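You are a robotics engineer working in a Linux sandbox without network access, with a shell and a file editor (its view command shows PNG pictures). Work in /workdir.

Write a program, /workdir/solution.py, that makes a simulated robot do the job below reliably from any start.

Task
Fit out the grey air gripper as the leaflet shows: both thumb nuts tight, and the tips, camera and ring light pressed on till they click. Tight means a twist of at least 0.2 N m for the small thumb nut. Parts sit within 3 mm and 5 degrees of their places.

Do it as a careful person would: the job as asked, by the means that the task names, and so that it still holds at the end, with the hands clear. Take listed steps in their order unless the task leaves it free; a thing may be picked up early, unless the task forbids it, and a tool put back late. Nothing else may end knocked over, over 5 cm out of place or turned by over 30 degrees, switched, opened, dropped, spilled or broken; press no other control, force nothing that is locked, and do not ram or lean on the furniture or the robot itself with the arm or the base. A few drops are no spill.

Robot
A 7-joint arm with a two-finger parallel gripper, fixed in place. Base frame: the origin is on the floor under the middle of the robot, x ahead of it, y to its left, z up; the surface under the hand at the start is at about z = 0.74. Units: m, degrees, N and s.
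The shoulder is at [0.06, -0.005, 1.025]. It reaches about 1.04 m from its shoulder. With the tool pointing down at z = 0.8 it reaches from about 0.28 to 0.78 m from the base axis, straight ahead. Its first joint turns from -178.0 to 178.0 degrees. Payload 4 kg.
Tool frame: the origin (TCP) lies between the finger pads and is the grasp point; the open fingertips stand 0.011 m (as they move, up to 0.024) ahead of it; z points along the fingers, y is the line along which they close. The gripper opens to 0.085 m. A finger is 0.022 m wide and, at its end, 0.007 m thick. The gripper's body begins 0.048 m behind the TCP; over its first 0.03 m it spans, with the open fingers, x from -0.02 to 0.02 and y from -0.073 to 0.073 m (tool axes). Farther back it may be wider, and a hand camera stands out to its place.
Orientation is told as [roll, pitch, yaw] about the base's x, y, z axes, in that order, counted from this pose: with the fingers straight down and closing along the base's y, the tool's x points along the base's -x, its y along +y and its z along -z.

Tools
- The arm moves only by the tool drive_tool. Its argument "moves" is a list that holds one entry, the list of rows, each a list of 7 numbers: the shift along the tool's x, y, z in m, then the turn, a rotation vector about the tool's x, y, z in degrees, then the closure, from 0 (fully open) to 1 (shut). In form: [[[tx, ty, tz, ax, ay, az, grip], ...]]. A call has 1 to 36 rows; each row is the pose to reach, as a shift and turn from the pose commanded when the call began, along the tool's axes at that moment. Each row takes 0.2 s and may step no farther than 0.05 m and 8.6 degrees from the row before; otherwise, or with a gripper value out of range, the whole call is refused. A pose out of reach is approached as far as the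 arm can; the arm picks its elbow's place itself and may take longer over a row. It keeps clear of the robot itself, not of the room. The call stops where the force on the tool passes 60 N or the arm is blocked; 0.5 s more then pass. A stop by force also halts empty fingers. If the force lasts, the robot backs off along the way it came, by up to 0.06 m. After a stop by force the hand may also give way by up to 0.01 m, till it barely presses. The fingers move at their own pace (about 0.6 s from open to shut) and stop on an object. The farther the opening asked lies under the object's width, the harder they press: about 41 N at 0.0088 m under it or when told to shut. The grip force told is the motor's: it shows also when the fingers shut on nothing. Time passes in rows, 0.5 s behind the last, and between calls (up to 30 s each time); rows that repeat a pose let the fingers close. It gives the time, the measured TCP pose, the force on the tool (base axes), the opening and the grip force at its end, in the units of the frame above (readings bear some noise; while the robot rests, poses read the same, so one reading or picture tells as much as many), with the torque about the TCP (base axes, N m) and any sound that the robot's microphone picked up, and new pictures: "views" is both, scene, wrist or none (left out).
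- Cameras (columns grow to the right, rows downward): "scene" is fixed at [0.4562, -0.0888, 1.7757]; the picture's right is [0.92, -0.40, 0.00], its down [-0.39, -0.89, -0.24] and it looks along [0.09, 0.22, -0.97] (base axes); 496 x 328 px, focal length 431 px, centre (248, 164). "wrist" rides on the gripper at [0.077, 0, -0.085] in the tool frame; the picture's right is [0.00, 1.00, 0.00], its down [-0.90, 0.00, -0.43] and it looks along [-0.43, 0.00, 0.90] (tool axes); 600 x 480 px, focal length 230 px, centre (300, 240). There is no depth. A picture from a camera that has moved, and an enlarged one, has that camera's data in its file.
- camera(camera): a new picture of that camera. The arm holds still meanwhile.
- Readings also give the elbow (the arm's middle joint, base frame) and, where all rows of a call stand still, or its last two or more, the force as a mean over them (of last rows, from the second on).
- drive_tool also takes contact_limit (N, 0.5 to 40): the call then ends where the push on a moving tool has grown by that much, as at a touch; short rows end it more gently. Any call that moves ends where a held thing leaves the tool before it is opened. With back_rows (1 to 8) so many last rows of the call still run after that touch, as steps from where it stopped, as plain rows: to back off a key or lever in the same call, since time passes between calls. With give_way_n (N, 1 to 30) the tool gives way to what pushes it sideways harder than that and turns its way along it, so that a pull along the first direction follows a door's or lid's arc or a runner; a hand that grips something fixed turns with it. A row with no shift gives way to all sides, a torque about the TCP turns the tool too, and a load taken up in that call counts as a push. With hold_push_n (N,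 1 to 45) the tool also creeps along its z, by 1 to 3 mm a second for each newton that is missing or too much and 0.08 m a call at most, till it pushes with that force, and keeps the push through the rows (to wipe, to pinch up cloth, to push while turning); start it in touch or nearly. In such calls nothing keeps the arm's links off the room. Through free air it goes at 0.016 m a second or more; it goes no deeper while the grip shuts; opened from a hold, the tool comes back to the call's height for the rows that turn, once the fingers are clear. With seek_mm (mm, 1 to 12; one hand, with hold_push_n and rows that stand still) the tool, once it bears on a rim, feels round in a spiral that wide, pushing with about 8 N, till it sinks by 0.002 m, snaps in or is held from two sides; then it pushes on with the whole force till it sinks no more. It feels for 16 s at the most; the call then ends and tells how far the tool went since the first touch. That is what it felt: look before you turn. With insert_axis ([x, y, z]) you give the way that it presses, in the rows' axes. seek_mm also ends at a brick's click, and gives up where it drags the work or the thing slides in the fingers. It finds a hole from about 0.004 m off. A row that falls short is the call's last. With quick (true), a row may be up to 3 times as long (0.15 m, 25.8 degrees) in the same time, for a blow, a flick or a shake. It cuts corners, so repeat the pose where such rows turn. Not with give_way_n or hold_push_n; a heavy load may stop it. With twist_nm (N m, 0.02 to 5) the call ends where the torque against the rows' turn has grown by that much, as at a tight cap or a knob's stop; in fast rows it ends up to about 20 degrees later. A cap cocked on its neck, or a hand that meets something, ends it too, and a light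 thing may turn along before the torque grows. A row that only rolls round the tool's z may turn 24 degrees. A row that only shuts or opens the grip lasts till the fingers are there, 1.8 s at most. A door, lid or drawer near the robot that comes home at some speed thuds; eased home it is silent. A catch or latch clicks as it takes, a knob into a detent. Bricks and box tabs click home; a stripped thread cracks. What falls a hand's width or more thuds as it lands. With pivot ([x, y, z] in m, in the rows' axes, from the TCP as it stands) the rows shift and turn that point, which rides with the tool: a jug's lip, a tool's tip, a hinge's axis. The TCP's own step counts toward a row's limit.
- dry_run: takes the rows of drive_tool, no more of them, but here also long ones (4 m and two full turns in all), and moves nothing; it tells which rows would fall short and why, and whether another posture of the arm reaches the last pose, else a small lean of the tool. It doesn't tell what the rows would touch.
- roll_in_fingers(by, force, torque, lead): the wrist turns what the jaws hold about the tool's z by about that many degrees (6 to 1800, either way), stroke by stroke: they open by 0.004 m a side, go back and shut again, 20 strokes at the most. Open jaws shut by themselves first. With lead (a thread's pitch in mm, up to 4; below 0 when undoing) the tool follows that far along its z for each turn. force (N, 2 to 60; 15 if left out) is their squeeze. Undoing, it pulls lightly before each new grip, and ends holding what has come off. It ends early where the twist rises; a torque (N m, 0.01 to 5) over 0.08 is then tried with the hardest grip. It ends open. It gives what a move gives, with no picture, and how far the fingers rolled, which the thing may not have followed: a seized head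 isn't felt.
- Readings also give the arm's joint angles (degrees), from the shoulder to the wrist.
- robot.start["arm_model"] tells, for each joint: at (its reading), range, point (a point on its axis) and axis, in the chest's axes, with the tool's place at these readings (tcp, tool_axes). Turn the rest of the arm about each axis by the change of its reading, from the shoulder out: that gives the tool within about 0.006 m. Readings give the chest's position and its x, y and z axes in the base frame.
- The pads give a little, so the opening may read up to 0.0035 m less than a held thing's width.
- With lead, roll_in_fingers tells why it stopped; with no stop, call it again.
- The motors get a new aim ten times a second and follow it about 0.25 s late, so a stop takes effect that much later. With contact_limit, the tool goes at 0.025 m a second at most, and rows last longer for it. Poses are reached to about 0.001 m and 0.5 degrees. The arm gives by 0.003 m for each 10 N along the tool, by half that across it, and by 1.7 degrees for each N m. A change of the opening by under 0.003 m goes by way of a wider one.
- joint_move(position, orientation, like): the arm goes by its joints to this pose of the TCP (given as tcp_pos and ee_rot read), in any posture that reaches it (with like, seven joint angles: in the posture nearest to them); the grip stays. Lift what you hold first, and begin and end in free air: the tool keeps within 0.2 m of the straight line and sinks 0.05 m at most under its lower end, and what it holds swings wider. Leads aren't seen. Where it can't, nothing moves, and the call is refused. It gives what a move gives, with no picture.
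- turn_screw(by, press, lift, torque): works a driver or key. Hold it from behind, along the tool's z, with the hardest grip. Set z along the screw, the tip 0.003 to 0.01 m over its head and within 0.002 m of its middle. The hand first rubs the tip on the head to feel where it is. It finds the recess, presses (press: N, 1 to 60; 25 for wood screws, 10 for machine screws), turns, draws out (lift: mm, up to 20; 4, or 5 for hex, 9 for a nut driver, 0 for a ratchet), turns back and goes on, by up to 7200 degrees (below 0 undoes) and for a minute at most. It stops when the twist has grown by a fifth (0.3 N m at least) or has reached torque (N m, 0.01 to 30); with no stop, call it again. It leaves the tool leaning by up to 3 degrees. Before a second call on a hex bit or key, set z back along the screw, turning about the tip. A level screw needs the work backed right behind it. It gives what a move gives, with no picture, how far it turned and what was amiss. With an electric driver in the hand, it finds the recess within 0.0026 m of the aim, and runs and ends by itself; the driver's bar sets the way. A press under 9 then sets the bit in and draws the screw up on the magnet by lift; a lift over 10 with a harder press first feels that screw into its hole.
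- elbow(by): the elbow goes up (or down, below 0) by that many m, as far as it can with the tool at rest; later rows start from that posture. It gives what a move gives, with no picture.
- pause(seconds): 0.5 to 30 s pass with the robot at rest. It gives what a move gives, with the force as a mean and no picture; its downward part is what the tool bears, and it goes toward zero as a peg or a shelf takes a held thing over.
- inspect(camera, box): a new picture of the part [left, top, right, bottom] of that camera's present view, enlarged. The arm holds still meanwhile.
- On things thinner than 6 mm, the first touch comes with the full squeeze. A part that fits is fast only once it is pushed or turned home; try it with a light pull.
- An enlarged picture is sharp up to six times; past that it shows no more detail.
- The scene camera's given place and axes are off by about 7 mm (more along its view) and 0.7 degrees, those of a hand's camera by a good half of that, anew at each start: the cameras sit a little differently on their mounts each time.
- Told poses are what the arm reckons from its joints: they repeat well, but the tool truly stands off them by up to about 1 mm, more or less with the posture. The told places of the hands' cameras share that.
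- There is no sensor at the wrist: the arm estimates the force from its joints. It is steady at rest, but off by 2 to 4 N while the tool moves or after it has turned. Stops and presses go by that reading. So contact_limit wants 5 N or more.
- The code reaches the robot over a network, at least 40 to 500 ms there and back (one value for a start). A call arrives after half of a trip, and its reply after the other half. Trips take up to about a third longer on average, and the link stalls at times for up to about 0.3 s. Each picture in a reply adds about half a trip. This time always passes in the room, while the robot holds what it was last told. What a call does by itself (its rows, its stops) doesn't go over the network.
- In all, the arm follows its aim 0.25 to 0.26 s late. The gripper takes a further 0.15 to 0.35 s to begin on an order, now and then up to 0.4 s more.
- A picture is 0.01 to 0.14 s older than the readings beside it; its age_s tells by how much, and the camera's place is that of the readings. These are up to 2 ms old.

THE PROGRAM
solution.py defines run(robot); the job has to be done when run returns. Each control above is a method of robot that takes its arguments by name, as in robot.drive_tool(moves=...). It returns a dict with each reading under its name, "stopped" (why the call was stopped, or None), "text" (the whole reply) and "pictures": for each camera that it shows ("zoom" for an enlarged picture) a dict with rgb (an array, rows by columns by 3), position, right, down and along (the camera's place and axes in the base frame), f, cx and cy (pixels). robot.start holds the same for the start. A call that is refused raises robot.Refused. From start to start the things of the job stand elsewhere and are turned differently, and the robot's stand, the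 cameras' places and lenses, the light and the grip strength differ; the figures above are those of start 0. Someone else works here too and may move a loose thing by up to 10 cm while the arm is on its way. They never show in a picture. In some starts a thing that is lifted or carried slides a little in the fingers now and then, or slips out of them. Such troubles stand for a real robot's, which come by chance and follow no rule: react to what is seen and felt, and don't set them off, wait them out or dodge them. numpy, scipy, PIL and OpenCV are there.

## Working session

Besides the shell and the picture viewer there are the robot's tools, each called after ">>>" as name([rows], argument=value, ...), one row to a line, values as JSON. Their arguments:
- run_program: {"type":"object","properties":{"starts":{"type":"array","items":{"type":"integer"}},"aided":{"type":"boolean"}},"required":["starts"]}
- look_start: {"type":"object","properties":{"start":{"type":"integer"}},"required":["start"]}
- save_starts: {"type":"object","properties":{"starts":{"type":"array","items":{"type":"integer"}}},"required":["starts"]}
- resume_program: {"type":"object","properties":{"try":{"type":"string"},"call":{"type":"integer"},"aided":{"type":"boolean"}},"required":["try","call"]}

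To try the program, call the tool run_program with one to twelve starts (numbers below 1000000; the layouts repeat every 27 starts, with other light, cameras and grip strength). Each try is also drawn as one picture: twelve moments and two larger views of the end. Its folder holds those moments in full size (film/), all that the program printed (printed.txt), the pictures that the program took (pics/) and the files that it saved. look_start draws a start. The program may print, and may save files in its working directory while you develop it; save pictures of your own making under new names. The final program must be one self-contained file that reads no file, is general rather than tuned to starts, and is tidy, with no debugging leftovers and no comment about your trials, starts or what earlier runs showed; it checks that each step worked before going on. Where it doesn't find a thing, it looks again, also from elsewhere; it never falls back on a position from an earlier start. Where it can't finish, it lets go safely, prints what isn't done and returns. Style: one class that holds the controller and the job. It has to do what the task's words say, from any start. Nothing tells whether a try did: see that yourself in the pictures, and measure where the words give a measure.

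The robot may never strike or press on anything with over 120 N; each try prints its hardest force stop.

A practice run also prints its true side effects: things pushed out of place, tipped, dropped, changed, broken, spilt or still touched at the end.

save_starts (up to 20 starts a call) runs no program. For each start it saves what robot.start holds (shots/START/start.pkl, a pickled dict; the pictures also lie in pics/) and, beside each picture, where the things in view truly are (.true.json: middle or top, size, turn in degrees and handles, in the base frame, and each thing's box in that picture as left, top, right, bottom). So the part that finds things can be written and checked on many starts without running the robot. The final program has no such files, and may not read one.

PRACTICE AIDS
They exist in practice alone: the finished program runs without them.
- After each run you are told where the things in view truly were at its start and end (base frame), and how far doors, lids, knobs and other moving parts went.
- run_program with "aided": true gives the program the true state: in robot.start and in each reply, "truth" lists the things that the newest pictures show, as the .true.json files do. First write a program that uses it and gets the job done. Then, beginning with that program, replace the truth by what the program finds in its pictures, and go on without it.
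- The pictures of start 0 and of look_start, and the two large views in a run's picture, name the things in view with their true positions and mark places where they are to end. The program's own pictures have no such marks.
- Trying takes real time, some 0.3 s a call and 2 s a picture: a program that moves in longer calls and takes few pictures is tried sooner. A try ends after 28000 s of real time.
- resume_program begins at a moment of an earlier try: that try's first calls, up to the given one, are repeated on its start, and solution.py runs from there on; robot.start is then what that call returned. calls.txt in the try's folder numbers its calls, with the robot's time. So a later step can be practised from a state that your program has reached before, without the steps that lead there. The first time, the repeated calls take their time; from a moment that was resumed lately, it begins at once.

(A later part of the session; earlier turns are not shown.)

```bash
cd /workdir; cat src/f_job.py
```

```text
# ---------------------------------------------------------------------------- the job

SURVEY_HEIGHT, OVER_LEAFLET = TABLE + 330, TABLE + 380
STROKE = 112.0
TIGHT, NUT_TORQUE = 0.2, 0.35
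NUT_RADIUS = 12.8
TIME_ALLOWED = 2400.0
SETBACKS_ALLOWED, SETBACKS_IN_A_ROW = 20, 7
LOOKOUTS = [(0, -100, 120), (0, 60, 40), (0, 60, -40), (0, -100, -120), (-280, 0, -90), (-250, -250, -60),
            (0, -300, 0), (250, -250, 60), (280, 0, 90)]
NUDGES = [(0, 0), (0, 0), (1.3, 0), (-1.3, 0), (0, 1.2), (0, -1.2), (2.6, 0), (-2.6, 0)]


def viewpoint(spot, height, roll, aside=0.0):
    """A pose of the tool at that height from which its camera sees the spot, clear of the fingers."""
    T = with_roll(level(*spot[:2], height) @ POINTING_DOWN, roll)
    return within_reach(T @ pose((0.2 * (height - HAND_EYE[2] - spot[2]) - HAND_EYE[0], aside, 0)), EASY_REACH)


def offset(part, other):
    """How far the middles of two parts are apart."""
    return length(middle_of(part) - middle_of(other))


class Fitter:
    """Controls the arm and fits out the gripper. A step that fails raises RuntimeError and is tried anew."""

    def __init__(self, robot):
        self.robot = robot
        self.catches = 0
        self.read(robot.start)
        self.aim, self.opening = self.tool, FULL_OPENING
        self.mount = inverse(self.tool) @ told_camera(robot.start["pictures"]["wrist"])
        self.first_view = self.wrist_view(robot.start["pictures"]["wrist"])
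        self.table = table_colour(self.first_view)
        self.body = self.leaflet = self.held = None
        self.loose, self.seats = [], leaflet_seats()
        self.surveyed = self.finished = False
        self.free_force = self.force

    # ------------------------------------------------------------------ moving

    def read(self, reply):
        """Notes the readings, and counts the catches that hold: each snaps as it takes and pops as it lets go."""
        self.reply = reply
        turn = Rotation.from_euler("xyz", reply["ee_rot"], degrees=True).as_rotvec(degrees=True)
        self.tool = pose(1000 * np.array(reply["tcp_pos"]), turn) @ POINTING_DOWN
        self.width, self.force = 1000 * reply["grip_width"], np.array(reply["force"])
        heard = str(reply.get("heard"))
        self.catches += heard.count("snap") + heard.count("click") - heard.count("pop")

    def drive(self, path, openings=None, touching=False, **options):
        """Runs the poses as rows and tells whether they were cut short.

        Rows count from the commanded pose. In free air that is where the tool is; in touch it has to be reckoned.
        """
        rows = list(zip(path, openings or itertools.repeat(self.opening)))
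        while rows:
            batch = list(itertools.takewhile(lambda row: turn_between(self.aim, row[0]) < 165, rows[:36]))
            rows, back = rows[len(batch):], inverse(self.aim)
            moves = [np.r_[(back @ T)[:3, 3] / 1000, turn_of(back @ T), 1 - opening / FULL_OPENING].tolist()
                     for T, opening in batch]
            self.read(self.robot.drive_tool(moves=[moves], **options))
            self.aim, self.opening = batch[-1]
            stopped = self.reply["stopped"]
            if not touching or "now the measured one" in str(stopped):
                self.aim = self.tool
            elif stopped:
                self.aim = raised(self.aim, self.tool[2, 3] - self.aim[2, 3])
            if self.held and not self.grips(self.held.width):
                self.note_slip()
            if stopped:
                return True
        return False

    def note_slip(self):
        """The held part has slipped: once the fingers rest, it is either gone or hangs by its thin end."""
        kind, T = self.held.kind, self.tool @ self.held.pose
        self.held = None
        self.drive([self.aim] * 3, touching=True)
        if self.width > 3:
            sag = apply(T, kind.bulk.corners)[:, 2].max() - lowest(hand(self.width), self.tool)
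            self.held = Record(kind=kind, width=self.width, pose=inverse(self.tool) @ raised(T, -sag))
        raise RuntimeError(f"the {kind.name} slipped")

    def follow(self, path, **options):
        """Runs a path through free air to its end."""
        if self.drive(path + path[-1:], **options):
            raise RuntimeError(f"the arm was stopped: {self.reply['stopped']}")
        if apart(self.tool, path[-1]) > 6 or turn_between(self.tool, path[-1]) > 3:
            raise RuntimeError("the arm fell short of a pose")

    def move(self, T, step=10.0, **options):
        self.follow(line(self.aim, T, step), **options)

    def set_fingers(self, opening):
        self.drive([self.aim], [opening], touching=True)

    def grips(self, width):
        return -4 < self.width - width < 2

    def riders(self):
        """What moves with the tool, as (shape, pose in the tool's frame)."""
        return hand(self.width) + ([(self.held.kind.bulk, self.held.pose)] if self.held else [])

    def straighten(self):
        """Brings the arm back into its plain posture if shoulder or wrist has flipped over, or the elbow has sagged."""
        if min(self.reply["joint angles"][1::4]) < 0:
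            self.drive(climb(self.aim, OVER_LEAFLET, 15))
            with contextlib.suppress(self.robot.Refused):
                self.unwind(within_reach(with_roll(pose(self.aim[:3, 3]) @ POINTING_DOWN, 0)))
            log("unflipped", self.reply["joint angles"])  #DEV
        elif length(1000 * np.array(self.reply["elbow"]) - arm_at(self.tool)[0]) > 150:
            self.read(self.robot.elbow(by=0.3))
            log("elbow", self.reply["joint angles"])  #DEV
            self.aim = self.tool

    def travel(self, T):
        """Goes up, across and down to T, the slower the less room there is. A part is carried low, round things."""
        if wrist_bend(self.tool)[0, 2] < -0.3:
            self.straighten()
        riders, obstacles = self.riders(), self.obstacles()
        floor = (min if self.held else max)(self.aim[2, 3], T[2, 3])

        def route(bulge):
            path = crossing(swing(self.aim, T, bulge), floor, riders, obstacles)
            return max(P[2, 3] for P in path) + 0.12 * abs(bulge), path

        def leg(end, top):
            room = path_clearance(riders, climb(end, top[2, 3], 15), obstacles, 12)
            return climb(end, top[2, 3], np.clip(3 * room, 10, 35)) if top[2, 3] > end[2, 3] + 1 else [end]

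        _, across = min(map(route, (0, 50, -50, 100, -100, 150, -150) if self.held else [0]), key=first)
        up, down = leg(self.aim, across[0]), leg(T, across[-1])
        across = [P for A, B in zip(up[-1:] + across[1:], across[1:]) for P in line(A, B, 48, 8.4)]
        self.follow(up + up[-1:] * (len(up) > 1) + across)
        if apart(down[-1], T) > 1:
            self.follow(down[-2::-1] + [T])

    def unwind(self, T):
        """Goes to T by the joints, into the plain posture with the elbow up."""
        like = [bearing(arm_at(T)[1] - SHOULDER), 45, 0, 70, 0, 65, roll_of(T)]
        angles = Rotation.from_matrix((T @ POINTING_DOWN)[:3, :3]).as_euler("xyz", degrees=True)
        self.read(self.robot.joint_move(position=(T[:3, 3] / 1000).tolist(), orientation=angles.tolist(),
                                        like=np.array(like).tolist()))
        self.aim = self.tool

    # ------------------------------------------------------------------ looking

    def wrist_view(self, picture):
        return make_view(picture, self.tool @ self.mount, [(hand_shape(round(self.width), False), inverse(self.mount))])

    def look(self):
        return self.wrist_view(self.robot.camera(camera="wrist")["pictures"]["wrist"])

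    def look_closely(self, things, margin=8.0):
        """An enlarged picture of these (shape, pose)."""
        points = apply(inverse(self.tool @ self.mount), np.vstack([apply(T, thing.corners) for thing, T in things]))
        pixels, whole = project(self.first_view, points), np.array(self.first_view.rgb.shape[1::-1])
        needed = np.ptp(pixels, axis=0) + 2 * margin * self.first_view.f / points[:, 2].mean()
        size = np.round(whole * np.clip(np.ceil(120 * (needed / whole).max()), 20, 120) / 120)
        corner = np.round(np.clip((pixels.min(0) + pixels.max(0) - size) / 2, 0, whole - size))
        reply = self.robot.inspect(camera="wrist", box=np.r_[corner, corner + size].astype(int).tolist())
        return self.wrist_view(reply["pictures"]["zoom"])

    def fixed_things(self, but=None):
        things = [(BODY_BULK, self.body), (LEAFLET_BULK, self.leaflet)]
        things += [(seat.kind.bulk, seat.pose) for seat in self.seats if seat is not but]
        return [(thing, T) for thing, T in things if T is not None]

    def obstacles(self, but=None):
        return self.fixed_things(but) + [(part.kind.bulk, part.pose) for part in self.loose if part is not but]

    def find_body(self):
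        """Finds the gripper's body and the leaflet roughly, from high up; gives the last wide picture."""
        picture = self.robot.start["pictures"]["scene"]
        camera = told_camera(picture)
        scene = make_view(picture, camera, [(hand_shape(round(self.width)), inverse(camera) @ self.tool)])
        views = [scene, self.first_view]
        look_for = functools.partial(find_large_thing, colour=is_grey, thing=BODY_BULK, surround=BODY_SURROUND,
                                     heights=(0, 52, 80), widest=170)
        spots = [look_for(views, around=(400, 0), radius=950, yaws=range(0, 360, 10))[:3, 3]]
        spots += [apply(level(*SHOULDER[:2], TABLE, yaw), (560, 0, 0)) for yaw in (0, 25, 50, 75, -25, -50, -75)]
        roll = 125 * np.sign(self.reply["joint angles"][-1] or 1)
        for spot in spots:
            self.unwind(viewpoint(spot, SURVEY_HEIGHT, roll))
            views.append(self.look())
            guess = look_for(views[-1:], around=spot, radius=330, yaws=range(0, 360, 6))
            guesses = [guess @ level(0, y, 0, yaw) for yaw in (0, 180) for y in (-20, -7, 7)]
            self.body, share = settle([self.look_closely([(BODY_BULK, guess)], 30)], BODY, guesses,
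                                      (10, 10, 0, 0, 0, 5), (16, 12, 8, 5, 3, 3))
            log("body", self.body[:2, 3], bearing(self.body[:, 0]), share)  #DEV
            if share > 0.4:
                self.leaflet, share = find_leaflet(views, self.body)
                log("leaflet", self.leaflet[:2, 3], bearing(self.leaflet[:, 0]), share)  #DEV
                return views[-1]
        raise RuntimeError("the gripper's body was not found")

    def survey(self):
        """Goes round the body to measure it and the camera's mount, and to find the parts."""
        wide, close = [self.first_view, self.find_body()], []
        side = np.sign(roll_of(self.tool))
        for roll, height in ((125, 210), (45, 300), (-45, 210), (-125, 300)):
            T = viewpoint(self.body[:3, 3], TABLE + height, side * roll)
            self.travel(within_reach(T @ pose((20, -50 * np.sign(side * roll), 0)), EASY_REACH))
            wide.append(self.look())
            close.append(self.look_closely([(BODY_BULK, self.body)], 15))
        mount, self.body, shares = calibrate(close, self.mount, self.body)
        log("calib", self.body[:2, 3], bearing(self.body[:, 0]), mount[:3, 3] - HAND_EYE, turn_of(inverse(NOMINAL_MOUNT) @ mount), shares)  #DEV
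        if shares.min() < 0.5:
            raise RuntimeError("the gripper's body could not be measured")
        for view in wide:
            view.camera = view.camera @ inverse(self.mount) @ mount
            view.screens = [(screen, inverse(mount)) for screen, _ in view.screens]
        self.mount, self.table = mount, np.median([table_colour(view) for view in wide], axis=0)
        self.leaflet, share = find_leaflet(wide, self.body)
        log("leaflet", self.leaflet[:2, 3], bearing(self.leaflet[:, 0]), share)  #DEV
        for view in wide:
            self.note_parts(view)
        self.surveyed = True
        for part in self.loose: log(" ", part.kind.name, part.pose[:3, 3], turn_of(part.pose), part.dev)  #DEV

    def note_parts(self, view):
        """Brings the list of loose parts up to date from a wide picture.

        A sighting isn't sure if it is faint, or in line with the assembly, since the part may then lie on that.
        """
        sightings = [(part.score, part) for part in self.loose
                     if part.stray or not is_missing(view, self.table, part, self.obstacles(part))]
        strays = [(part.kind.bulk, part.pose) for part in self.loose if part.stray]
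        for part in spot_parts(view, self.table, self.body, self.fixed_things() + strays):
            part.score -= 0.0005 * apart(view.camera, part.pose)
            in_line = behind(self.fixed_things(), view.camera[:3, 3], [middle_of(part)], 12).any()
            part.sure = part.score > 0.38 and not in_line
            sightings.append((part.score + 0.1, part))
        self.loose = []
        for _, part in sorted(sightings, key=first, reverse=True):
            kind, alike = part.kind, self.known(part.kind)
            twin = next((other for other in alike if offset(other, part) < 0.5 * kind.bulk.radius + 5), None)
            is_spare = len(alike) >= len(self.free_seats(kind))
            overlaps = clearance([(kind.bulk, np.eye(4))], part.pose, self.obstacles()) < -3
            if twin:
                twin.sure = twin.sure or part.sure
            elif part.score > 0.55 or not (is_spare or overlaps):
                self.loose.append(part)

    def look_from(self, spot, height, roll, aside=0.0):
        """A wide picture of the spot, from that height or as much higher as the hand needs."""
        poses = (viewpoint(spot, z, roll, aside) for z in itertools.count(height, 20))
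        self.travel(next(T for T in poses if clearance(hand(FULL_OPENING), T, self.obstacles(), 25) >= 25))
        if self.opening < FULL_OPENING:
            self.set_fingers(FULL_OPENING)
        return self.look()

    def known(self, kind):
        """The loose parts of this kind, the best to take first."""
        return sorted((part for part in self.loose if part.kind is kind),
                      key=lambda part: (not part.stray, part.score < 0.3, apart(part.pose, self.body)))

    def forget(self, kind):
        self.loose = [part for part in self.loose if part.kind is not kind]

    def search(self, kind):
        """Looks from more and more places till each part of this kind is clearly seen, wherever it lies."""
        spots = [(np.r_[self.tool[:2, 3], TABLE], np.clip(roll_of(self.tool), -120, 120))]
        spots += [(apply(self.body, (x, y, 0)), roll) for x, y, roll in LOOKOUTS]
        spots += [(apply(level(*SHOULDER[:2], TABLE, bearing(self.body[:3, 3] - SHOULDER) + yaw), (700, 0, 0)), 0)
                  for yaw in (40, 75, 0, -40, -75)]
        views, examined = [], []
        for spot, roll in spots:
            if sum(part.sure for part in self.known(kind)) >= len(self.free_seats(kind)):
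                return
< truncated lines 273-492 >
...f.reply["force"])  #DEV
        self.loose = [other for other in self.loose if other is not part]
        if not self.grips(plan.hold.width):
            self.set_fingers(plan.opening)
            self.move(corner, 5)
            raise RuntimeError(f"the fingers missed the {part.kind.name}")
        self.held = Record(kind=part.kind, width=plan.hold.width, pose=in_hand)
        corner = pose(plan.leaving.sidestep) @ T
        self.follow(line(self.aim, raised(T, 2), 4) + line(raised(T, 2), corner, 5) + [corner]
                    + climb(corner, corner[2, 3] + 30, 10))

    def hover_over(self, places):
        """Carries the held part over the best of the places and measures its hold; gives the plan and the picture."""
        kind = self.held.kind
        for _ in range(3):
            placing = plan_placing(kind, self.held.width, inverse(self.held.pose), places, self.obstacles(), self.tool)
            if not placing:
                break
            self.travel(placing.hover)
            poses = self.tool @ self.held.pose, raised(placing.place.pose, -8)
            view = self.look_closely([(kind.bulk, T) for T in poses], 14)
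            self.measure_held(view)
            T = placing.place.pose @ inverse(self.held.pose)
            if apart(T, placing.tool) < 2.5 and turn_between(T, placing.tool) < 3:
                return placing, view
        raise RuntimeError(f"the {kind.name} sits badly in the fingers")

    def lower(self, T, entry):
        """Lowers the tool toward T till it, or what it holds, bears; gives how far it stays over T."""
        self.move(raised(T, entry + 3), 8, contact_limit=8)
        self.free_force = self.force
        self.drive(line(self.aim, raised(T, entry + 2), 2) + line(raised(T, entry + 2), raised(T, -7), 2),
                   touching=True, contact_limit=6)
        log("  lower", (self.tool - T)[:3, 3], self.reply["force"], bool(self.reply["stopped"]), self.catches)  #DEV
        return self.tool[2, 3] - T[2, 3]

    def bear(self, way, force, give, catches=np.inf):
        """Bears ever harder in a direction till it feels that force, has gone as far as give or so many catches hold.

        Gives the greatest force that it felt.
        """
        start, felt = self.tool, 0.0
        for _ in range(10):
            if felt > force or (self.tool - start)[:3, 3] @ way > give or self.catches >= catches:
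                break
            step = np.clip((force - felt) / 2.2, 1.5, 4.5)
            self.drive(line(self.aim, pose(way * step) @ self.aim, 1.6), touching=True)
            felt = max(felt, (self.free_force - self.force) @ way)
            log("  bear", (self.tool - start)[:3, 3], self.force - self.free_force, self.width, self.catches)  #DEV
        return felt

    def let_go(self, rise):
        """Eases the load on the held part, opens the fingers and lifts them clear."""
        held, self.held = self.held, None
        self.drive(line(self.aim, raised(self.tool, -1.5 * held.kind.snaps), 4), touching=True)
        self.set_fingers(held.width + FINGER_ROOM - 2)
        self.follow(climb(self.aim, self.aim[2, 3] + rise, 10))

    def put_down(self, places):
        """Stands the held part on the table."""
        kind = self.held.kind
        placing, _ = self.hover_over(places)
        self.lower(placing.place.pose @ inverse(self.held.pose), 3)
        self.loose.append(Record(kind=kind, pose=placing.place.pose, score=1.0, sure=True, stray=False, rivals=[]))
        self.let_go(OVER_PARTS - lowest(hand(self.width), self.tool))

    def put_on(self, places):
        """Brings the held part home on one of the seats, and checks that it is there.

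        A part that meets the seat's rim early has sagged in the fingers by that much.
        """
        kind, catches, sag = self.held.kind, self.catches + 1, 0.0
        for nudge in NUDGES:
            placing, view = self.hover_over(places)
            seat = placing.place.seat
            home = self.measure_seat(view, seat) @ placing.place.spin
            T = home @ inverse(self.held.pose)
            T = pose(nudge[0] * np.cross(UP, T[:3, 1]) + nudge[1] * T[:3, 1]) @ T
            gap = self.lower(T, kind.entry)
            if gap < -4:
                raise RuntimeError(f"the {kind.name} does not bear on its seat")
            if gap < (3 if kind is FINGER else kind.entry - 3):
                break
            self.move(placing.hover, 6)
            early = max(gap - kind.entry + 0.5, -sag)
            if 1.2 < early < 8.5 or early < -0.6:
                sag += early
                self.held.pose = inverse(self.tool) @ raised(self.tool @ self.held.pose, -early)
        else:
            raise RuntimeError(f"the {kind.name} does not go onto its seat")
        if kind.snaps:
            self.bear(-UP, 25, gap + 1, catches)
        seat.pose = home
        self.let_go(kind.entry + HOVER + 12)
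        self.check_seated(seat, home)
        seat.fast = kind is FINGER or (kind.snaps and self.catches >= catches)

    def press_home(self, seat):
        """Presses with the fingertips on a part that is on its seat but may not be home."""
        kind, home = seat.kind, self.seat_pose(seat)
        opening = 26 * (kind is RING)
        top = kind.bulk.corners[kind.bulk.corners[:, 2] == kind.bulk.high[2]].mean(0)
        hold = raised(pose(top), tip_ahead(opening)) @ POINTING_DOWN
        places = [Record(pose=home @ pose(top, (0, 0, yaw)) @ pose(-top)) for yaw in range(0, 360, 30)]
        placing = plan_placing(kind, opening, hold, places, self.obstacles(seat), self.tool)
        if not placing:
            raise RuntimeError(f"the hand can't get at the {kind.name}")
        self.travel(placing.hover)
        self.check_seated(seat, seat.pose)
        self.set_fingers(opening)
        gap = self.lower(placing.tool, kind.entry)
        felt = self.bear(-UP, 19, gap + 3)
        gap, catches = self.tool[2, 3] - placing.tool[2, 3], self.catches
        log("  pressed", felt, gap, catches)  #DEV
        self.drive(line(self.aim, raised(self.tool, 3), 5))
        self.move(placing.hover)
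        self.check_seated(seat, seat.pose)
        if felt < 15 or gap > 1.8 or self.catches < catches:
            raise RuntimeError(f"the {kind.name} does not click")
        seat.fast = True

    def fit(self, kind):
        """Fits one more part of this kind, by way of a free spot on the table where it lies awkwardly."""
        vacancies = wanted = len(self.free_seats(kind))
        misses = 0
        for _ in range(12):
            if len(self.known(kind)) < wanted:
                self.search(kind)
                wanted = min(len(self.known(kind)), vacancies)
            if len(self.free_seats(kind)) < vacancies:
                return
            if not wanted:
                raise RuntimeError(f"no {kind.name} was found")
            if found := self.close_in(kind):
                part, plan = found
                if plan.places:
                    self.pick(part, plan)
                    if plan.places[0].seat:
                        return self.put_on(plan.places)
                    self.put_down(plan.places)
                else:
                    self.shove(part, plan)
            misses = 0 if found else misses + 1
            if misses % 4 == 3:
                self.forget(kind)
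        raise RuntimeError(f"no good hold on the {kind.name} was found")

    # ------------------------------------------------------------------ tightening nuts

    def spin_down(self, grip, depth):
        """Runs a nut that far down its stud with light strokes about this tool pose; they slip once it is home."""
        width, lead = NUT.grips[0].width, THREAD_PITCH * STROKE / 360
        sweep = np.linspace(STROKE / 2, -STROKE / 2, 6)
        for strokes in np.arange(3 * np.ceil(depth / lead / 3)).reshape(-1, 3):
            path = []
            for stroke in strokes:
                path += [grip @ level(0, 0, min(stroke * lead, depth), angle) for angle in sweep]
                path += [grip @ level(0, 0, min((stroke + k / 5) * lead, depth), -angle)
                         for k, angle in enumerate(sweep)]
            if self.drive(path, ([width + 7] * 6 + [width - 4.7] * 6) * 3, touching=True):
                raise RuntimeError(f"the arm was stopped: {self.reply['stopped']}")
            log("  strokes", self.tool[:3, 3], self.reply["force"], self.width, self.reply["gripper_force"])  #DEV
        self.drive([self.aim @ level(0, 0, 0, angle - STROKE / 2) for angle in sweep], [width + 7] * 6)

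    def twist(self):
        """Twists the nut between the fingers with the hardest grip; tells whether the full torque was felt."""
        self.set_fingers(0)
        strong = self.reply["gripper_force"] > 30
        self.read(self.robot.roll_in_fingers(by=50, lead=THREAD_PITCH, force=40, torque=NUT_TORQUE))
        self.aim, self.opening = self.tool, self.width
        log("  roll", strong, [l for l in self.reply["text"].splitlines() if l.startswith(("stop", "fing", "heard"))])  #DEV
        return strong and "rose to the torque" in self.reply["text"]

    def thumb(self, grip):
        """Thumbs a nut on with the back of the shut fingers, for when the pads slip; tells whether it stood the twist.

        It is done twice, half a facet apart, so that the push on the rim once adds to the twist. The push goes
        about straight out from the shoulder, so that two joints of the wrist share the load.
        """
        self.set_fingers(0)
        outward = np.clip(wrap(bearing(grip[:3, 3] - SHOULDER) + 5 - bearing(self.body[:, 1])), -18, 18)
        twists = []
        for yaw in (outward - 7.5, outward + 7.5):
            T = grip @ level(0, 0, -4, -yaw)
            inward = T[:3, 1] * np.sign(T[:3, 1] @ self.body[:3, 1])
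            onward = np.cross(UP, inward)
            beside = pose(-(NUT_RADIUS + 11) * inward - 3 * onward) @ T
            self.follow(line(self.aim, raised(beside, self.aim[2, 3] - beside[2, 3]), 10))
            self.move(beside, 8, contact_limit=10)
            self.free_force = self.force
            self.bear(inward, 25.5, 11)
            twists.append(self.bear(onward, 21, 6) * NUT_RADIUS / 1000)
            touch = self.tool
            self.follow(line(self.aim, touch, 6) + line(touch, pose(-7 * inward) @ touch, 4))
        log("  thumb", twists)  #DEV
        return np.mean(twists) > TIGHT

    def tighten(self, seat):
        """Screws a nut that is on its stud down and tightens it."""
        width, home = NUT.grips[0].width, TABLE + NUT_SEAT
        hold = min((level(0, 0, 5.5 + tip_ahead(width), yaw) @ POINTING_DOWN for yaw in (0, 180)),
                   key=lambda hold: abs(roll_of(self.seat_pose(seat) @ hold)))
        wound = level(0, 0, 0, STROKE / 2)
        tight = False
        for _ in range(4):
            self.travel(raised(self.seat_pose(seat) @ hold @ wound, 24))
            self.set_fingers(width + 7)
            stud = self.measure_seat(self.look_closely([(NUT.bulk, seat.pose)], 30), seat)
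            self.check_seated(seat, raised(stud, seat.pose[2, 3] - stud[2, 3]))
            left = np.clip(seat.pose[2, 3] - home, 0, THREAD_LENGTH)
            log("  nut left", seat.pose[2, 3] - home, tight)  #DEV
            if tight and left < 2.2:
                seat.fast = True
                return
            depth = THREAD_LENGTH if left > 4 else left + 0.3
            grip = raised(stud, home - stud[2, 3]) @ hold
            self.move(raised(grip @ wound, depth + 3), 8, contact_limit=10)
            self.spin_down(raised(grip, depth), depth)
            seat.pose = raised(seat.pose, home + 1 - seat.pose[2, 3])
            tight = self.twist()
            self.move(raised(self.aim, 16))
            tight = tight or self.thumb(grip)
        raise RuntimeError("a thumb nut does not come tight")

    # ------------------------------------------------------------------ the whole job

    def advance(self):
        """Does the next step of the leaflet."""
        due = [seat for seat in self.seats if not seat.fast]
        begun = [seat for seat in due if seat.kind is due[0].kind and seat.pose is not None]
        if not self.surveyed:
            self.survey()
        elif not due:
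            self.check_all()
        elif not begun:
            self.fit(due[0].kind)
        elif begun[0].kind is NUT:
            self.tighten(begun[0])
        else:
            self.press_home(begun[0])

    def find_room(self):
        """Brings the held part over a free spot of the table, upright if it can, unless it is over one already."""
        kind, T, obstacles = self.held.kind, self.tool @ self.held.pose, self.obstacles()
        drop = TABLE - lowest(self.riders(), self.tool)
        way_down = line(self.tool, raised(self.tool, drop), 10)
        if T[2, 2] > 0.98 and path_clearance(self.riders(), way_down, obstacles, 12) >= 12:
            return
        for rest in (kind.rests[0], pose((*-T[:2, 3], drop)) @ T):
            places = table_places(kind, roomy_spot(T[:3, 3], obstacles), [rest])
            if placing := plan_placing(kind, self.held.width, inverse(self.held.pose), places, obstacles, self.tool):
                return self.travel(placing.hover)

    def back_off(self, stuck):
        """After a setback: lays down what the fingers still hold, on the spot if stuck, and lifts the hand clear."""
        self.drive(line(self.aim, self.tool, 5))
        if self.held:
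            if not stuck:
                self.find_room()
            low = raised(self.aim, TABLE - 10 - lowest(self.riders(), self.tool))
            self.drive(line(self.aim, low, 3), touching=True, contact_limit=6)
            self.let_go(30)
        else:
            self.set_fingers(min(self.width + 6, FULL_OPENING))
        self.drive(climb(self.aim, TABLE + 250, 12))

    def attempt(self, step, *arguments):
        """Runs a step and tells whether it worked."""
        try:
            step(*arguments)
        except (RuntimeError, self.robot.Refused) as setback:
            print(f"Setback: {setback}")
            return False
        return True

    def work(self):
        """Goes on till the job is done, or till time or patience runs out."""
        setbacks = in_a_row = 0
        while not self.finished and self.reply["time"] < TIME_ALLOWED:
            if STOP_AFTER == "survey" and self.surveyed: return  #DEV
            if self.attempt(self.advance):
                in_a_row = 0
                continue
            setbacks, in_a_row = setbacks + 1, in_a_row + 1
            is_clear = any(self.attempt(self.back_off, stuck) for stuck in (False, False, False, True))
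            if not is_clear or setbacks == SETBACKS_ALLOWED or in_a_row == SETBACKS_IN_A_ROW:
                break
        undone = [seat.kind.name for seat in self.seats if not seat.fast]
        print("The air gripper is fitted out." if self.finished else "Not done: " + ", ".join(undone or ["last check"]))


def run(robot):
    Fitter(robot).work()
```

```bash
cd /workdir; sed -n 270,495p src/f_job.py
```

```text
        for spot, roll in spots:
            if sum(part.sure for part in self.known(kind)) >= len(self.free_seats(kind)):
                return
            views.append(self.look_from(spot, TABLE + 280, roll))
            self.note_parts(views[-1])
            if kind is RING:
                points = [self.seat_pose(seat)[:3, 3] + 10 * UP for seat in self.free_seats(kind) if len(views) > 4]
            else:
                alike = [seat for seat in self.seats if seat.kind is kind and seat.pose is not None]
                alike += [part for part in self.known(kind) if part.sure]
                points = stray_points(views, self.table, kind, [(kind.bulk, part.pose) for part in alike]
                                      + [(LEAFLET_FACE, self.leaflet), (AIR_FITTINGS, self.body)])
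            points = [point for point in points if all(length(point - other) > 25 for other in examined)]
            if points and len(examined) < 4:
                examined.append(points[0])
                self.examine(kind, points[0])

    def examine(self, kind, point):
        """Looks from all sides for a part that lies anyhow about this point, and notes it if it is there."""
        wide, close = [], []
        for roll, aside in ((45, -110), (45, 110), (0, 0), (-45, 110), (-45, -110)):
            wide.append(self.look_from(point, max(point[2] + 100, TABLE + 130), roll, aside))
            close.append(self.look_closely([(kind.bulk, pose(point - kind.bulk.middle))], 0.7 * kind.bulk.radius + 4))
        self.loose = [part for part in self.loose if part.kind is not kind or part.sure]
        seat = min(self.free_seats(kind), key=lambda seat: length(self.seat_pose(seat)[:3, 3] - point))
        home, others = self.seat_pose(seat), self.obstacles()
        guesses = stray_poses(wide, self.table, kind, point, others)
        guesses += [raised(home, by) for by in (0, 5, 10, 15) if length(home[:3, 3] - point) < 40]
        T, share = settle(close, kind.shape, guesses, (3, 3, 3, 12, 12, 12), (5, 4, 3, 2, 1.5, 1, 0.7), others)
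        log("  stray", apply(inverse(self.body), point), apply(inverse(self.body) @ T, kind.bulk.middle), angle_between(T[:3, 2], UP), share)  #DEV
        if share < 0.52:
            return
        if apart(T, home) < 2 and turn_between(pose_change(kind, home, T), np.eye(4)) < 4:
            seat.pose = home
        else:
            self.loose.append(Record(kind=kind, pose=T, score=2.0, sure=True, stray=True))

    def measure_part(self, old):
        """Looks closely at a loose part from where the hand is; gives it anew, or None if it isn't there."""
        kind = old.kind
        self.loose = [part for part in self.loose if part is not old]
        if old.stray:
            old.pose, share = refine([self.look_closely([(kind.bulk, old.pose)])], kind.shape, old.pose,
                                     (1, 1, 0.3, 0, 0, 0), (2, 1.5, 1, 0.7), self.obstacles())
            log("  stray again", share)  #DEV
            if share < 0.5:
                return None
            self.loose.append(old)
            return old
        self.note_parts(self.look())
        part = min((part for part in self.loose if part.kind is kind and offset(part, old) < 25),
                   key=lambda part: offset(part, old), default=old)
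        view = self.look_closely([(kind.bulk, part.pose), (kind.bulk, old.pose)])
        others = self.obstacles(part)
        T, share = refine([view], kind.shape, part.pose, (2, 2, 0, 0, 0, 4), (2.5, 1.5, 1, 0.7), others)
        log("  part", T[:3, 3], turn_of(T), share, part is old or part.dev)  #DEV
        if share < 0.93 or T[2, 2] < 0.9:
            rivals = [refine([view], kind.shape, guess, (3, 3, 0, 0, 0, 10), (4, 3, 2, 1.5, 1, 0.7), others)
                      for guess in [old.pose] + part.rivals]
            T, share = max((T, share), *rivals, key=lambda fit: evidence(view, kind.shape, *fit, others))
            log("  rival", T[:3, 3], turn_of(T), share)  #DEV
        if part is old:
            if share < 0.65:
                return None
            self.loose.append(old)
        part.pose = T
        return part

    def measure_held(self, view):
        """Finds how the part sits in the fingers, whose pads let it slide and swivel but keep it square.

        A slide downward looks much like a shift sideways, and is the likelier of the two when it is large.
        """
        kind, expected = self.held.kind, self.tool @ self.held.pose
        pads = self.tool @ pose((0, 0, tip_ahead(self.width) - 6), (0, bearing(self.held.pose[[2, 0], 2]), 0))
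        spin = 2 * any(grip.round and grip.width == self.held.width for grip in kind.grips)
        fit = functools.partial(settle, [view], kind.shape, frame=pads)
        T, share = fit([expected], (1, 1, 0.4, 0, 2, spin), (2.5, 1.5, 1, 0.7, 0.5))
        log("  held", (inverse(self.tool) @ T)[:3, 3] - self.held.pose[:3, 3], turn_of(inverse(self.tool) @ T @ inverse(self.held.pose)), share)  #DEV
        if apart(T, expected) > 1:
            slid, slid_share = fit([expected], (0.5, 1, 3, 0, 2, spin), (2.5, 1.5, 1, 0.7, 0.5))
            log("  held slid", (inverse(self.tool) @ slid)[:3, 3] - self.held.pose[:3, 3], slid_share)  #DEV
            if slid[2, 3] < expected[2, 3] and slid_share > share - 0.02:
                T, share = slid, slid_share
        if share < 0.7:
            guesses = [raised(pads @ pose((x, 0, 0), (0, tilt, 0)) @ inverse(pads) @ expected, z)
                       for x in (-4, 0, 4) for z in (3, -2, -7, -13) for tilt in range(-45, 46, 15)]
            slid, slid_share = fit(guesses + [expected], (2, 1, 2, 1, 8, 1), (4, 3, 2, 1, 0.7, 0.5))
            log("  held again", (inverse(self.tool) @ slid)[:3, 3] - self.held.pose[:3, 3], turn_of(inverse(self.tool) @ slid @ inverse(self.held.pose)), slid_share)  #DEV
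            if slid_share > min(share + 0.3, 0.87):
                T, share = slid, slid_share
        if share < 0.5:
            raise RuntimeError(f"the {kind.name} can't be made out in the fingers")
        self.held.pose = inverse(self.tool) @ T
        if angle_between(T[:3, 2], expected[:3, 2]) > 15:
            raise RuntimeError(f"the {kind.name} has swivelled in the fingers")

    def measure_seat(self, view, seat):
        """Where the seat is as seen from here, by the edges of what it is on."""
        held = [(self.held.kind.bulk, self.tool @ self.held.pose)] if self.held else []
        if seat.host:
            thing, T, others = seat.host.kind.shape, seat.host.pose, self.obstacles(seat.host)
        else:
            thing, T, others = BODY, self.body, self.obstacles()[1:]
        seen, share = refine([view], thing, T, (0.7, 0.7, 0.2, 0, 0, 0.5), (2, 1.2, 0.8, 0.6), others + held,
                             pose((T @ seat.local)[:3, 3]))
        log("  seat", (seen @ seat.local - T @ seat.local)[:3, 3], turn_of(seen @ inverse(T))[2], share)  #DEV
        return (seen if share > 0.5 else T) @ seat.local

    def check_seated(self, seat, expected):
        """Looks for a part on its seat, and notes its pose there."""
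        view = self.look_closely([(seat.kind.bulk, expected)])
        if seat.kind is NUT:
            guesses, play = [raised(expected, by) for by in (0, 2.5, -2.5)], (0.3, 0.3, 3, 0, 0, 0)
        else:
            guesses, play = [expected], (0.6, 0.6, 0, 0, 0, 1.5 * (seat.kind.spin != ANY_SPIN))
        T, share = settle([view], seat.kind.shape, guesses, play, (2, 1.2, 0.8, 0.6), self.obstacles(seat))
        log("  seated", (T - expected)[:3, 3], turn_of(T @ inverse(expected))[2], share)  #DEV
        seat.pose = T if share > 0.5 else None
        if seat.pose is None:
            raise RuntimeError(f"the {seat.kind.name} is not on its seat")

    def check_all(self):
        """Measures every fitted part from two sides. What is off its place, or may have popped, is due again."""
        views = []
        for x in (-110, 110):
            self.travel(viewpoint(apply(self.body, (x, -80, 0)), TABLE + 250, 0))
            view = self.look_closely([(seat.kind.bulk, seat.pose) for seat in self.seats])
            seen, share = refine([view], BODY, self.body, (1, 1, 1, 0, 0, 0.5), (2, 1.5, 1), self.obstacles()[1:])
            log("final body", (seen - self.body)[:3, 3], share)  #DEV
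            view.camera = self.body @ inverse(seen) @ view.camera
            views.append(view)
        pressed = [seat for seat in self.seats if seat.kind.snaps]
        doubtful = pressed * (self.catches < len(pressed))
        for seat in self.seats:
            home = self.body @ (seat.host.local if seat.host else np.eye(4)) @ seat.local
            home = raised(home, -THREAD_LENGTH * (seat.kind is NUT))
            play = (1.5, 1.5, 3, 0, 0, 0) if seat.kind.spin == ANY_SPIN else (1.5, 1.5, 0, 0, 0, 3)
            T, share = refine(views, seat.kind.shape, home, play, (3, 2, 1.5, 1), self.obstacles(seat))
            log("final", seat.kind.name, (T - home)[:3, 3], turn_between(T, home), share)  #DEV
            if share < 0.35 or apart(T, home) > 3 or turn_between(T, home) > 5:
                doubtful.append(seat)
        for seat in doubtful:
            next((guest for guest in self.seats if guest.host is seat), seat).fast = False
        self.catches, self.finished = len(pressed), not doubtful
        if doubtful:
            raise RuntimeError(f"the {doubtful[0].kind.name} may not be home")

    # ------------------------------------------------------------------ handling parts

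    def seat_pose(self, seat):
        return (seat.host.pose if seat.host else self.body) @ seat.local

    def free_seats(self, kind):
        return [seat for seat in self.seats if seat.kind is kind and seat.pose is None]

    def walled_in(self):
        """The parts so close behind the bare body that they have to be moved before anything is fitted."""
        is_bare = all(seat.pose is None for seat in self.seats)
        return [part for part in self.loose
                if is_bare and distance(BODY_LEE, apply(inverse(self.body), [middle_of(part)]))[0] < 0]

    def choose(self, kind):
        """A part to move next and the plan for it: one of this kind, or else a neighbour that is in its way."""
        parts = self.known(kind)
        neighbours = [other for other in self.loose if other.kind is not kind and offset(other, parts[0]) < 90]
        places = [Record(seat=seat, spin=spin, pose=self.seat_pose(seat) @ spin)
                  for seat in self.free_seats(kind) for spin in kind.spins]
        for part in self.walled_in() + parts + neighbours:
            others = self.obstacles(part)
            plan = plan_transfer(part, places * (part.kind is kind), others, self.tool) or plan_shoving(part, others)
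            if plan:
                return part, plan
        self.forget(kind)
        raise RuntimeError(f"the hand can't get at the {kind.name}")

    def close_in(self, kind):
        """Hovers over the next part to move; gives it with the plan, or None if it isn't as the plan needs it."""
        planned, plan = self.choose(kind)
        log("pick", planned.kind.name, planned.pose[:3, 3], "cost", plan.cost, "w", plan.places and plan.hold.width, "lean", angle_between(plan.tool[:3, 2], -UP), "roll", roll_of(plan.tool), "room", plan.room, plan.coming.sidestep, plan.leaving.sidestep if plan.places else plan.stroke, "SHOVE" if not plan.places else "direct" if plan.places[0].seat else "REGRASP")  #DEV
        if self.opening > plan.opening:
            self.set_fingers(plan.opening)
        self.travel(plan.coming.hover)
        expected, part = planned.pose, self.measure_part(planned)
        if not part:
            return None
        T = pose_change(part.kind, expected, part.pose) @ plan.tool
        if (apart(T, plan.tool) > min(plan.room, 3) or turn_between(T, plan.tool) > 4
                or clearance(hand(plan.opening), T, self.obstacles(part)) < 0.6 * plan.room):
            return None
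        plan.tool = T
        return part, plan

    def descend(self, plan):
        """Brings the hand down to the part that it hovers over; gives the pose from which it can rise again."""
        if self.opening != plan.opening:
            self.set_fingers(plan.opening)
        corner = pose(plan.coming.sidestep) @ plan.tool
        down = climb(corner, self.aim[2, 3], 8)[::-1]
        self.follow(line(self.aim, down[0], 8) + down[1:] + [corner], contact_limit=10)
        try:
            self.move(plan.tool, 3, contact_limit=10)
        except RuntimeError:
            self.move(corner, 5)
            raise
        return corner

    def shove(self, part, plan):
        """Shoves the part that the hand hovers over along the table."""
        corner, end = self.descend(plan), pose(plan.stroke) @ plan.tool
        self.drive(line(self.aim, end, 2) + [end], contact_limit=10)
        log("  shoved", (self.tool - end)[:3, 3], self.reply["force"], self.reply["stopped"])  #DEV
        part.pose = pose((self.tool - plan.tool)[:3, 3] * (1, 1, 0)) @ part.pose
        self.follow(line(self.aim, plan.tool, 4) + [plan.tool] + line(plan.tool, corner, 5))
        self.follow(climb(corner, TABLE + 250, 10))

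    def pick(self, part, plan):
        """Takes up the part that the hand hovers over."""
        corner, T = self.descend(plan), plan.tool
        miss = inverse(self.tool) @ T
        in_hand = pose(miss[:3, 3] * (1, 0, 1), turn_of(miss) * (0, 1, 0)) @ inverse(plan.hold.pose)
        self.set_fingers(0)
        log("  grip", self.width, (self.tool - T)[:3, 3], self.reply["force"])  #DEV
        self.loose = [other for other in self.loose if other is not part]
        if not self.grips(plan.hold.width):
            self.set_fingers(plan.opening)
```

```bash
cd /workdir; cat src/b_models.py; cat src/c_fit.py
```

```text
# ---------------------------------------------------------------------------- the robot

TABLE = 740.0
SHOULDER = np.array([60.0, 0.0, 1025.0])
UPPER_ARM, FOREARM, WRIST_BEHIND = 420.8, 314.3, 309.5
EASY_REACH, WRIST_REACH, WRIST_BEND = 718.0, 732.0, 111.0
FULL_OPENING = 85.2
UP = np.array([0.0, 0.0, 1.0])
POINTING_DOWN = np.diag([-1.0, 1.0, -1.0, 1.0])
HAND_EYE = np.array([77.0, 0.0, -85.0])
NOMINAL_MOUNT = pose((77, 0, -85), (0, -25.5, 0)) @ level(0, 0, 0, 90)  #DEV


def tip_ahead(opening):
    """How far the fingertips stand ahead of the TCP; they swing forward as they shut."""
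    return np.sqrt(57.5 ** 2 - (opening / 2 - 5.7) ** 2) - 33.0


def slab(half_depth, outline):
    """Corners of a plate with this outline in y and z."""
    return np.array([(x, y, z) for x in (-half_depth, half_depth) for y, z in outline], float)


@functools.lru_cache(None)
def hand_shape(opening, whole=True):
    """The gripper in the tool's frame; the whole hand has the camera and the wrist too."""
    h, t = opening / 2, tip_ahead(opening)
    swing = np.radians(46 * (1 - opening / FULL_OPENING) - 7)
    ky, kz = 30.6 + 31.7 * np.cos(swing), -83.5 + 31.7 * np.sin(swing)
    side = [np.vstack([block((-x, x), (h, h + 7.5), (t - z,)) for x, z in ((9, 0), (11, 2), (11, 38))]),
            slab(7.5, [(h + 7, t - 7), (h + 12, t - 9), (h + 14.5, t - 14), (h + 14.5, t - 45), (h + 7, t - 45)]),
            slab(14, [(h + 2, t - 38), (h + 14, t - 38), (h + 30, t - 46), (h + 32, t - 51), (ky + 6, kz + 3),
                      (ky + 5, kz - 5), (31, -92), (20, -80)]),
            slab(19.5, [(h + 2, t - 39), (h + 12, t - 39), (h + 14, t - 46), (20, -82), (7, -78)])]
    palm = np.vstack([block((-17, 17), (-22, 22), (-62,)), turned([(41, -84), (41, -142)], sides=12)])
    rest = [turned([(41, -142), (48, -200), (48, -350)], sides=8), block((-54, -30), (-21, 21), (-114, -76)),
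            np.vstack([block((60, 102), (-17, 17), (-116, -74)), block((36,), (-6, 6), (-124, -110))]),
            block((30, 80), (-48, 48), (-162, -134))]
    return shape(side + [piece * (1, -1, 1) for piece in side] + [palm] + rest * whole, spacing=5)


# ---------------------------------------------------------------------------- the things
# The body's x runs along its jaws, and the camera's socket is on its -y side.

JAW_TOP, STUD_X, SOCKET_Y, NUT_SEAT = 95.0, 66.0, -62.0, 103.0
THREAD_PITCH, THREAD_LENGTH = 1.0, 6.3


def both_sides(solids):
    return solids + [piece * (-1, 1, 1) for piece in solids]


BODY = shape([block((-85.4, 85.4), (-25.7, 25.7), (30.7, 84.6)), turned([(43.8, 0), (43.8, 4.9)], sides=60),
              turned([(28.6, 4.9), (28.6, 30.7)]), block((-18.9, 18.9), (-81, -25.7), (49.6, 54.3)),
              block((-19, 19), (-81, -78.4), (54.3, 64.1)), block((-19, 19), (-45.5, -42.9), (54.3, 64.1))]
             + both_sides([block((16.45, 19.05), (-81, -42.9), (54.3, 64.1)),
                           block((14.5, 81.3), (-12.4, 12.4), (84.6, JAW_TOP)),
                           turned([(2.92, JAW_TOP), (2.92, 114.6), (2, 115.9)], STUD_X),
                           turned([(2.45, JAW_TOP), (2.45, 100.2), (1.25, 101.9)], 40)]))
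AIR_FITTINGS = shape(both_sides([block((49.5, 60.5), (-38, -26), (39, 52))]))
BODY_BULK = shape([block((-86, 86), (-26, 26), (30, 85)), turned([(45, 0), (45, 6)], sides=16),
                   turned([(29.5, 6), (29.5, 30)], sides=12), block((-19, 19), (-81, -26), (49, 55)),
                   block((-19, 19), (-81, -43), (55, 64.5)), block((-82, 82), (-13, 13), (85, JAW_TOP))]
                  + both_sides([block((63, 69), (-3, 3), (JAW_TOP, 116))]) + AIR_FITTINGS.solids, spacing=4)
BODY_LEE = shape([block((-86, 86), (0, 56), (0, 20))], spacing=50)
BODY_SURROUND = shape([block((-110, 110), (62, 95), (-1, 1)), block((-60, 60), (-140, -106), (-1, 1))]
                      + both_sides([block((111, 146), (-70, 70), (-1, 1)), block((52, 111), (-100, -62), (-1, 1))]),
                      spacing=50)
LEAFLET_PROFILE = [(-96.5, 0), (60, 265), (63, 263), (-93, 0)]
LEAFLET_FACE = shape([slab(210, LEAFLET_PROFILE)], spacing=8)
LEAFLET_SURROUND = shape([block((-240, 240), (-150, -108), (-1, 1))]
                         + both_sides([slab(20, LEAFLET_PROFILE) + (240, 0, 0)]), spacing=50)
LEAFLET_BULK = shape([slab(220, [(-101, 0), (53, 275), (70, 275), (108, 0)])], spacing=8)


def on_table(thing, turn):
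    """The pose in which a thing that is turned so touches the table."""
    return raised(pose(turn=turn), TABLE - lowest([(thing, pose(turn=turn))]))


def kind_of_part(name, blocks, profiles, circles, colour, grips, spin, rests, entry, dark=False, snaps=True):
    """A sort of part. It stands on its origin, and looks the same after each spin about its z.

    It is made of blocks, of turned profiles that each stand at some x, and of flat circles. The colour is a test of a
    pixel's tints, and a dark part has black pieces too. A grip is (width, the ends of the line that the pads bear on,
    bearings of the hand, cost). The rests are the turns in which it can lie when it has toppled, and the entry is how
    far it slides onto its seat.
    """
    def solids(sides):
        return [block(*ranges) for ranges in blocks] + [turned(profile, x, sides=sides) for x, profile in profiles]

    bulk = shape(solids(16), spacing=4)
    grips = [Record(width=width, spots=np.linspace(a, b, 20), span=length(np.subtract(a, b)), bearings=bearings,
                    round=len(bearings) > 2, cost=cost) for width, a, b, bearings, cost in grips]
    return Record(name=name, shape=shape(solids(40), circles, spacing=1.0), bulk=bulk, colour=colour, dark=dark,
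                  grips=grips, spin=spin, spins=[level(0, 0, 0, yaw) for yaw in range(0, 360, spin)],
                  rests=[on_table(bulk, turn) for turn in [(0, 0, 0), *rests]], entry=entry, snaps=snaps)


def is_blue(red, blue, bright):
    return np.where(bright > 0.15, (blue - red > 0.58) & (blue > 0.25), (blue - red > 0.75) & (blue > 0.42))


def is_brass(red, blue, bright):
    return np.where(bright > 0.3, blue - red < 0.07, blue < -0.3) & (red > -0.25) & (red < 0.45)


def is_orange(red, blue, bright):
    return red > 0.5


def is_green(red, blue, bright):
    return (red < -0.35) & (blue < 0.1)


def is_black_or_white(red, blue, bright):
    return ((blue - red > 0.08) & (blue - red < 0.5) & (red > -0.3)) | (bright < -0.9)


def is_grey(red, blue, bright):
    return (blue - red > 0.19) | (bright < -1.0)


def is_paper(red, blue, bright):
    return (blue - red > 0.075) & (blue - red < 0.195) & (bright > -1.0)


ANY_SPIN = 15
FINGER = kind_of_part(
    "finger", blocks=[((-31.7, 31.7), (-9.75, 9.75), (0, 7.9)), ((-31.6, -20.4), (-7.85, 7.85), (7.9, 54.7))],
    profiles=[(-26, [(3, 54.7), (3, 63.8), (1.8, 66)])], circles=[(-8, 0, 7.9, 3.05, 1), (18, 0, 7.9, 3.55, 1)],
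    grips=[(16, (-26, 0, 14), (-26, 0, 54), (0, 180), 0), (12, (-26, 0, 14), (-26, 0, 54), (90, 270), 1.5),
           (20, (0, 0, 4), (30, 0, 4), (0, 180), 4), (6, (-26, 0, 56), (-26, 0, 64), range(0, 360, 30), 5)],
    colour=is_blue, spin=360, rests=[(92, 0, 0), (-92, 0, 0), (0, -90, 0), (0, 134, 0)], entry=21, dark=True,
    snaps=False)
NUT = kind_of_part(
    "thumb nut", blocks=[],
    profiles=[(0, [(8.1, 0), (8.1, 4.9)]), (0, [(12.3, 4.9), (12.8, 5.7), (12.8, 14.1), (12.3, 14.9)])],
    circles=[(0, 0, 14.9, 3.3, 1), (0, 0, 0, 3.3, -1)], grips=[(26, (0, 0, 5.5), (0, 0, 14.5), (0,), 0)],
    colour=is_brass, spin=ANY_SPIN, rests=[(0, 90, 0), (0, 180, 0), (0, 44, 0)], entry=6.7, snaps=False)
TIP = kind_of_part(
    "rubber tip", blocks=[], profiles=[(0, [(7.5, 0), (7.5, 17.8), (4.3, 25.3)])], circles=[(0, 0, 0, 3.3, -1)],
    grips=[(15, (0, 0, 2), (0, 0, 17.5), (0,), 0)], colour=is_orange, spin=ANY_SPIN, rests=[(0, 90, 0)], entry=11)
CAMERA = kind_of_part(
    "camera", blocks=[((-14.25, 14.25), (-14.25, 14.25), (0, 29.5))],
    profiles=[(0, [(13, 29.5), (13, 39.6)]), (0, [(10.05, 39.6), (10.05, 52), (8.85, 54.6)])], circles=[],
    grips=[(29, (0, 0, 11), (0, 0, 29), (0,), 0), (20, (0, 0, 41), (0, 0, 52), range(0, 90, 15), 3.5)],
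    colour=is_green, spin=90, rests=[(0, 90, 0)], entry=10.6, dark=True)
RING = kind_of_part(
    "ring light", blocks=[], profiles=[(0, [(22, 0), (22, 12)])],
    circles=[(0, 0, 12.95, 20.5, 1), (0, 0, 12.95, 12.35, 1), (0, 0, 12, 10.4, 1), (0, 0, 0, 10.4, -1)],
    grips=[(44, (0, 0, 1.5), (0, 0, 12), (0,), 0)],
    colour=is_black_or_white, spin=ANY_SPIN, rests=[(0, 90, 0), (0, 180, 0)], entry=15, dark=True)
KINDS = (FINGER, NUT, TIP, CAMERA, RING)


def leaflet_seats():
    """Where the parts go: each on the body, or on the part of another seat. A nut's seat is the start of its thread."""
    def seat(kind, local, host=None):
        return Record(kind=kind, local=local, host=host, pose=None, fast=False)

    fingers = [seat(FINGER, level(0, 0, 0, yaw) @ level(48, 0, JAW_TOP)) for yaw in (0, 180)]
    camera = seat(CAMERA, level(0, SOCKET_Y, 55.2))
    nuts = [seat(NUT, level(x, 0, NUT_SEAT + THREAD_LENGTH)) for x in (STUD_X, -STUD_X)]
    tips = [seat(TIP, level(-26, 0, 55), finger) for finger in fingers]
    return [*fingers, *nuts, *tips, camera, seat(RING, level(0, 0, 40.1), camera)]


# ---------------------------------------------------------------------------- edge fitting


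def project(view, points):
    """Array coordinates (column, row) of points in the camera's frame."""
    return view.f * points[..., :2] / np.maximum(points[..., 2:], 1.0) + view.centre


def in_picture(view, pixels, border=3):
    rows, columns = view.rgb.shape[:2]
    return ((pixels >= border) & (pixels <= (columns - 1 - border, rows - 1 - border))).all(-1)


def visible_edges(view, thing, T, screens=()):
    """Indices of the edge points in sight. T and the screens' poses are in the camera's frame."""
    eye = inverse(T)[:3, 3]
    rays = eye - thing.points
    a, b = ((face * rays).sum(1) > 0 for face in thing.faces)
    index = np.flatnonzero(np.where(thing.sharp, a | b, a != b))
    index = index[in_picture(view, project(view, apply(T, thing.points[index])))]
    index = index[~hidden(thing, eye, thing.points[index])]
    for screen, S in screens:
        back = inverse(S)
        index = index[~hidden(screen, back[:3, 3], apply(back @ T, thing.points[index]), 0.6)]
    return index


def edge_offsets(view, pixels, normals, reach, keep=5):
    """Offsets and strengths of the strongest picture edges along each normal."""
    steps = np.arange(-reach - 2, reach + 3)
    line = pixels[:, None] + steps[:, None] * normals[:, None]
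    side = normals[:, None, ::-1] * (1, -1)
    profile = sum(cv2.remap(view.smooth, (line + k * side).astype(np.float32), None, cv2.INTER_LINEAR,
                            borderMode=cv2.BORDER_REPLICATE) for k in (-1.5, 0, 1.5)) / 3
    slope = length(profile[:, 2:] - profile[:, :-2])
    before, here, after = slope[:, :-2], slope[:, 1:-1], slope[:, 2:]
    contrast = here / (6 + 0.1 * profile[:, 2:-2].mean(2))
    strength = np.where((here > before) & (here >= after) & (contrast > 0.6), contrast / (contrast + 1.5), 0)
    offset = steps[2:-2] + 0.5 * (after - before) / np.maximum(2 * here - before - after, 1e-6)
    best = np.argsort(-strength, axis=1)[:, :keep]
    strength = np.take_along_axis(strength, best, 1)
    return np.where(strength > 0, np.take_along_axis(offset, best, 1), 1e3), strength


def fit_edges(sightings, spread, reaches, start=None):
    """Finds the parameters that lay the shapes' edges on the pictures' edges.

    A sighting is (view, shape, function from the parameters to its pose in the camera's frame, screens).
    The spread is the parameters' expected size and the reaches are the search widths, round by round.
    Returns the parameters and, for each sighting, the share of its edges that was found.
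    """
    spread = np.asarray(spread, float)
    x = np.zeros(len(spread)) if start is None else np.array(start, float)
    shares = np.zeros(len(sightings))
    for reach in reaches:
        terms = []
        for number, (view, thing, place, screens) in enumerate(sightings):
            T = place(x)
            index = visible_edges(view, thing, T, screens)
            if len(index) < 8:
                continue
            points = thing.points[index]
            pixels = project(view, apply(T, points))
            along = project(view, apply(T, points + 0.1 * thing.tangents[index])) - pixels
            normals = along[:, ::-1] * (1, -1) / np.maximum(length(along), 1e-9)[:, None]
            scale = view.f / np.median(apply(T, points)[:, 2])
            slopes = np.stack([((project(view, apply(place(x + step), points)) - pixels) * normals).sum(1) / 0.01
                               for step in 0.01 * np.eye(len(x))], axis=1)
            width = int(max(3, reach * scale))
            weight = np.clip(length(along) / (0.1 * scale), 0, 1) * thing.weights[index]
            terms.append((number, slopes, *edge_offsets(view, pixels, normals, width), width, scale, weight))
        change = np.zeros(len(x))
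        for narrowing in (0.6, 0.5, 0.4, 0.3, 0.25):
            normal, right = np.diag(spread ** -2.0), -x / spread ** 2
            for number, slopes, offsets, strengths, width, scale, weight in terms:
                sigma = narrowing * width
                miss = offsets - (slopes @ change)[:, None]
                belief = strengths ** 2 * np.exp(-0.5 * (miss / sigma) ** 2)
                total = belief.sum(1) + 1e-12
                trust = weight * total / (total + 0.08) / max(sigma, 0.25 * scale) ** 2
                normal += slopes.T @ (slopes * trust[:, None])
                right += slopes.T @ (trust * (belief * offsets).sum(1) / total)
                shares[number] = np.average(np.abs(miss).min(1) < max(1.2, 0.4 * scale), weights=weight + 1e-9)
            change = np.linalg.solve(normal, right)
        x += change
    return x, shares
```

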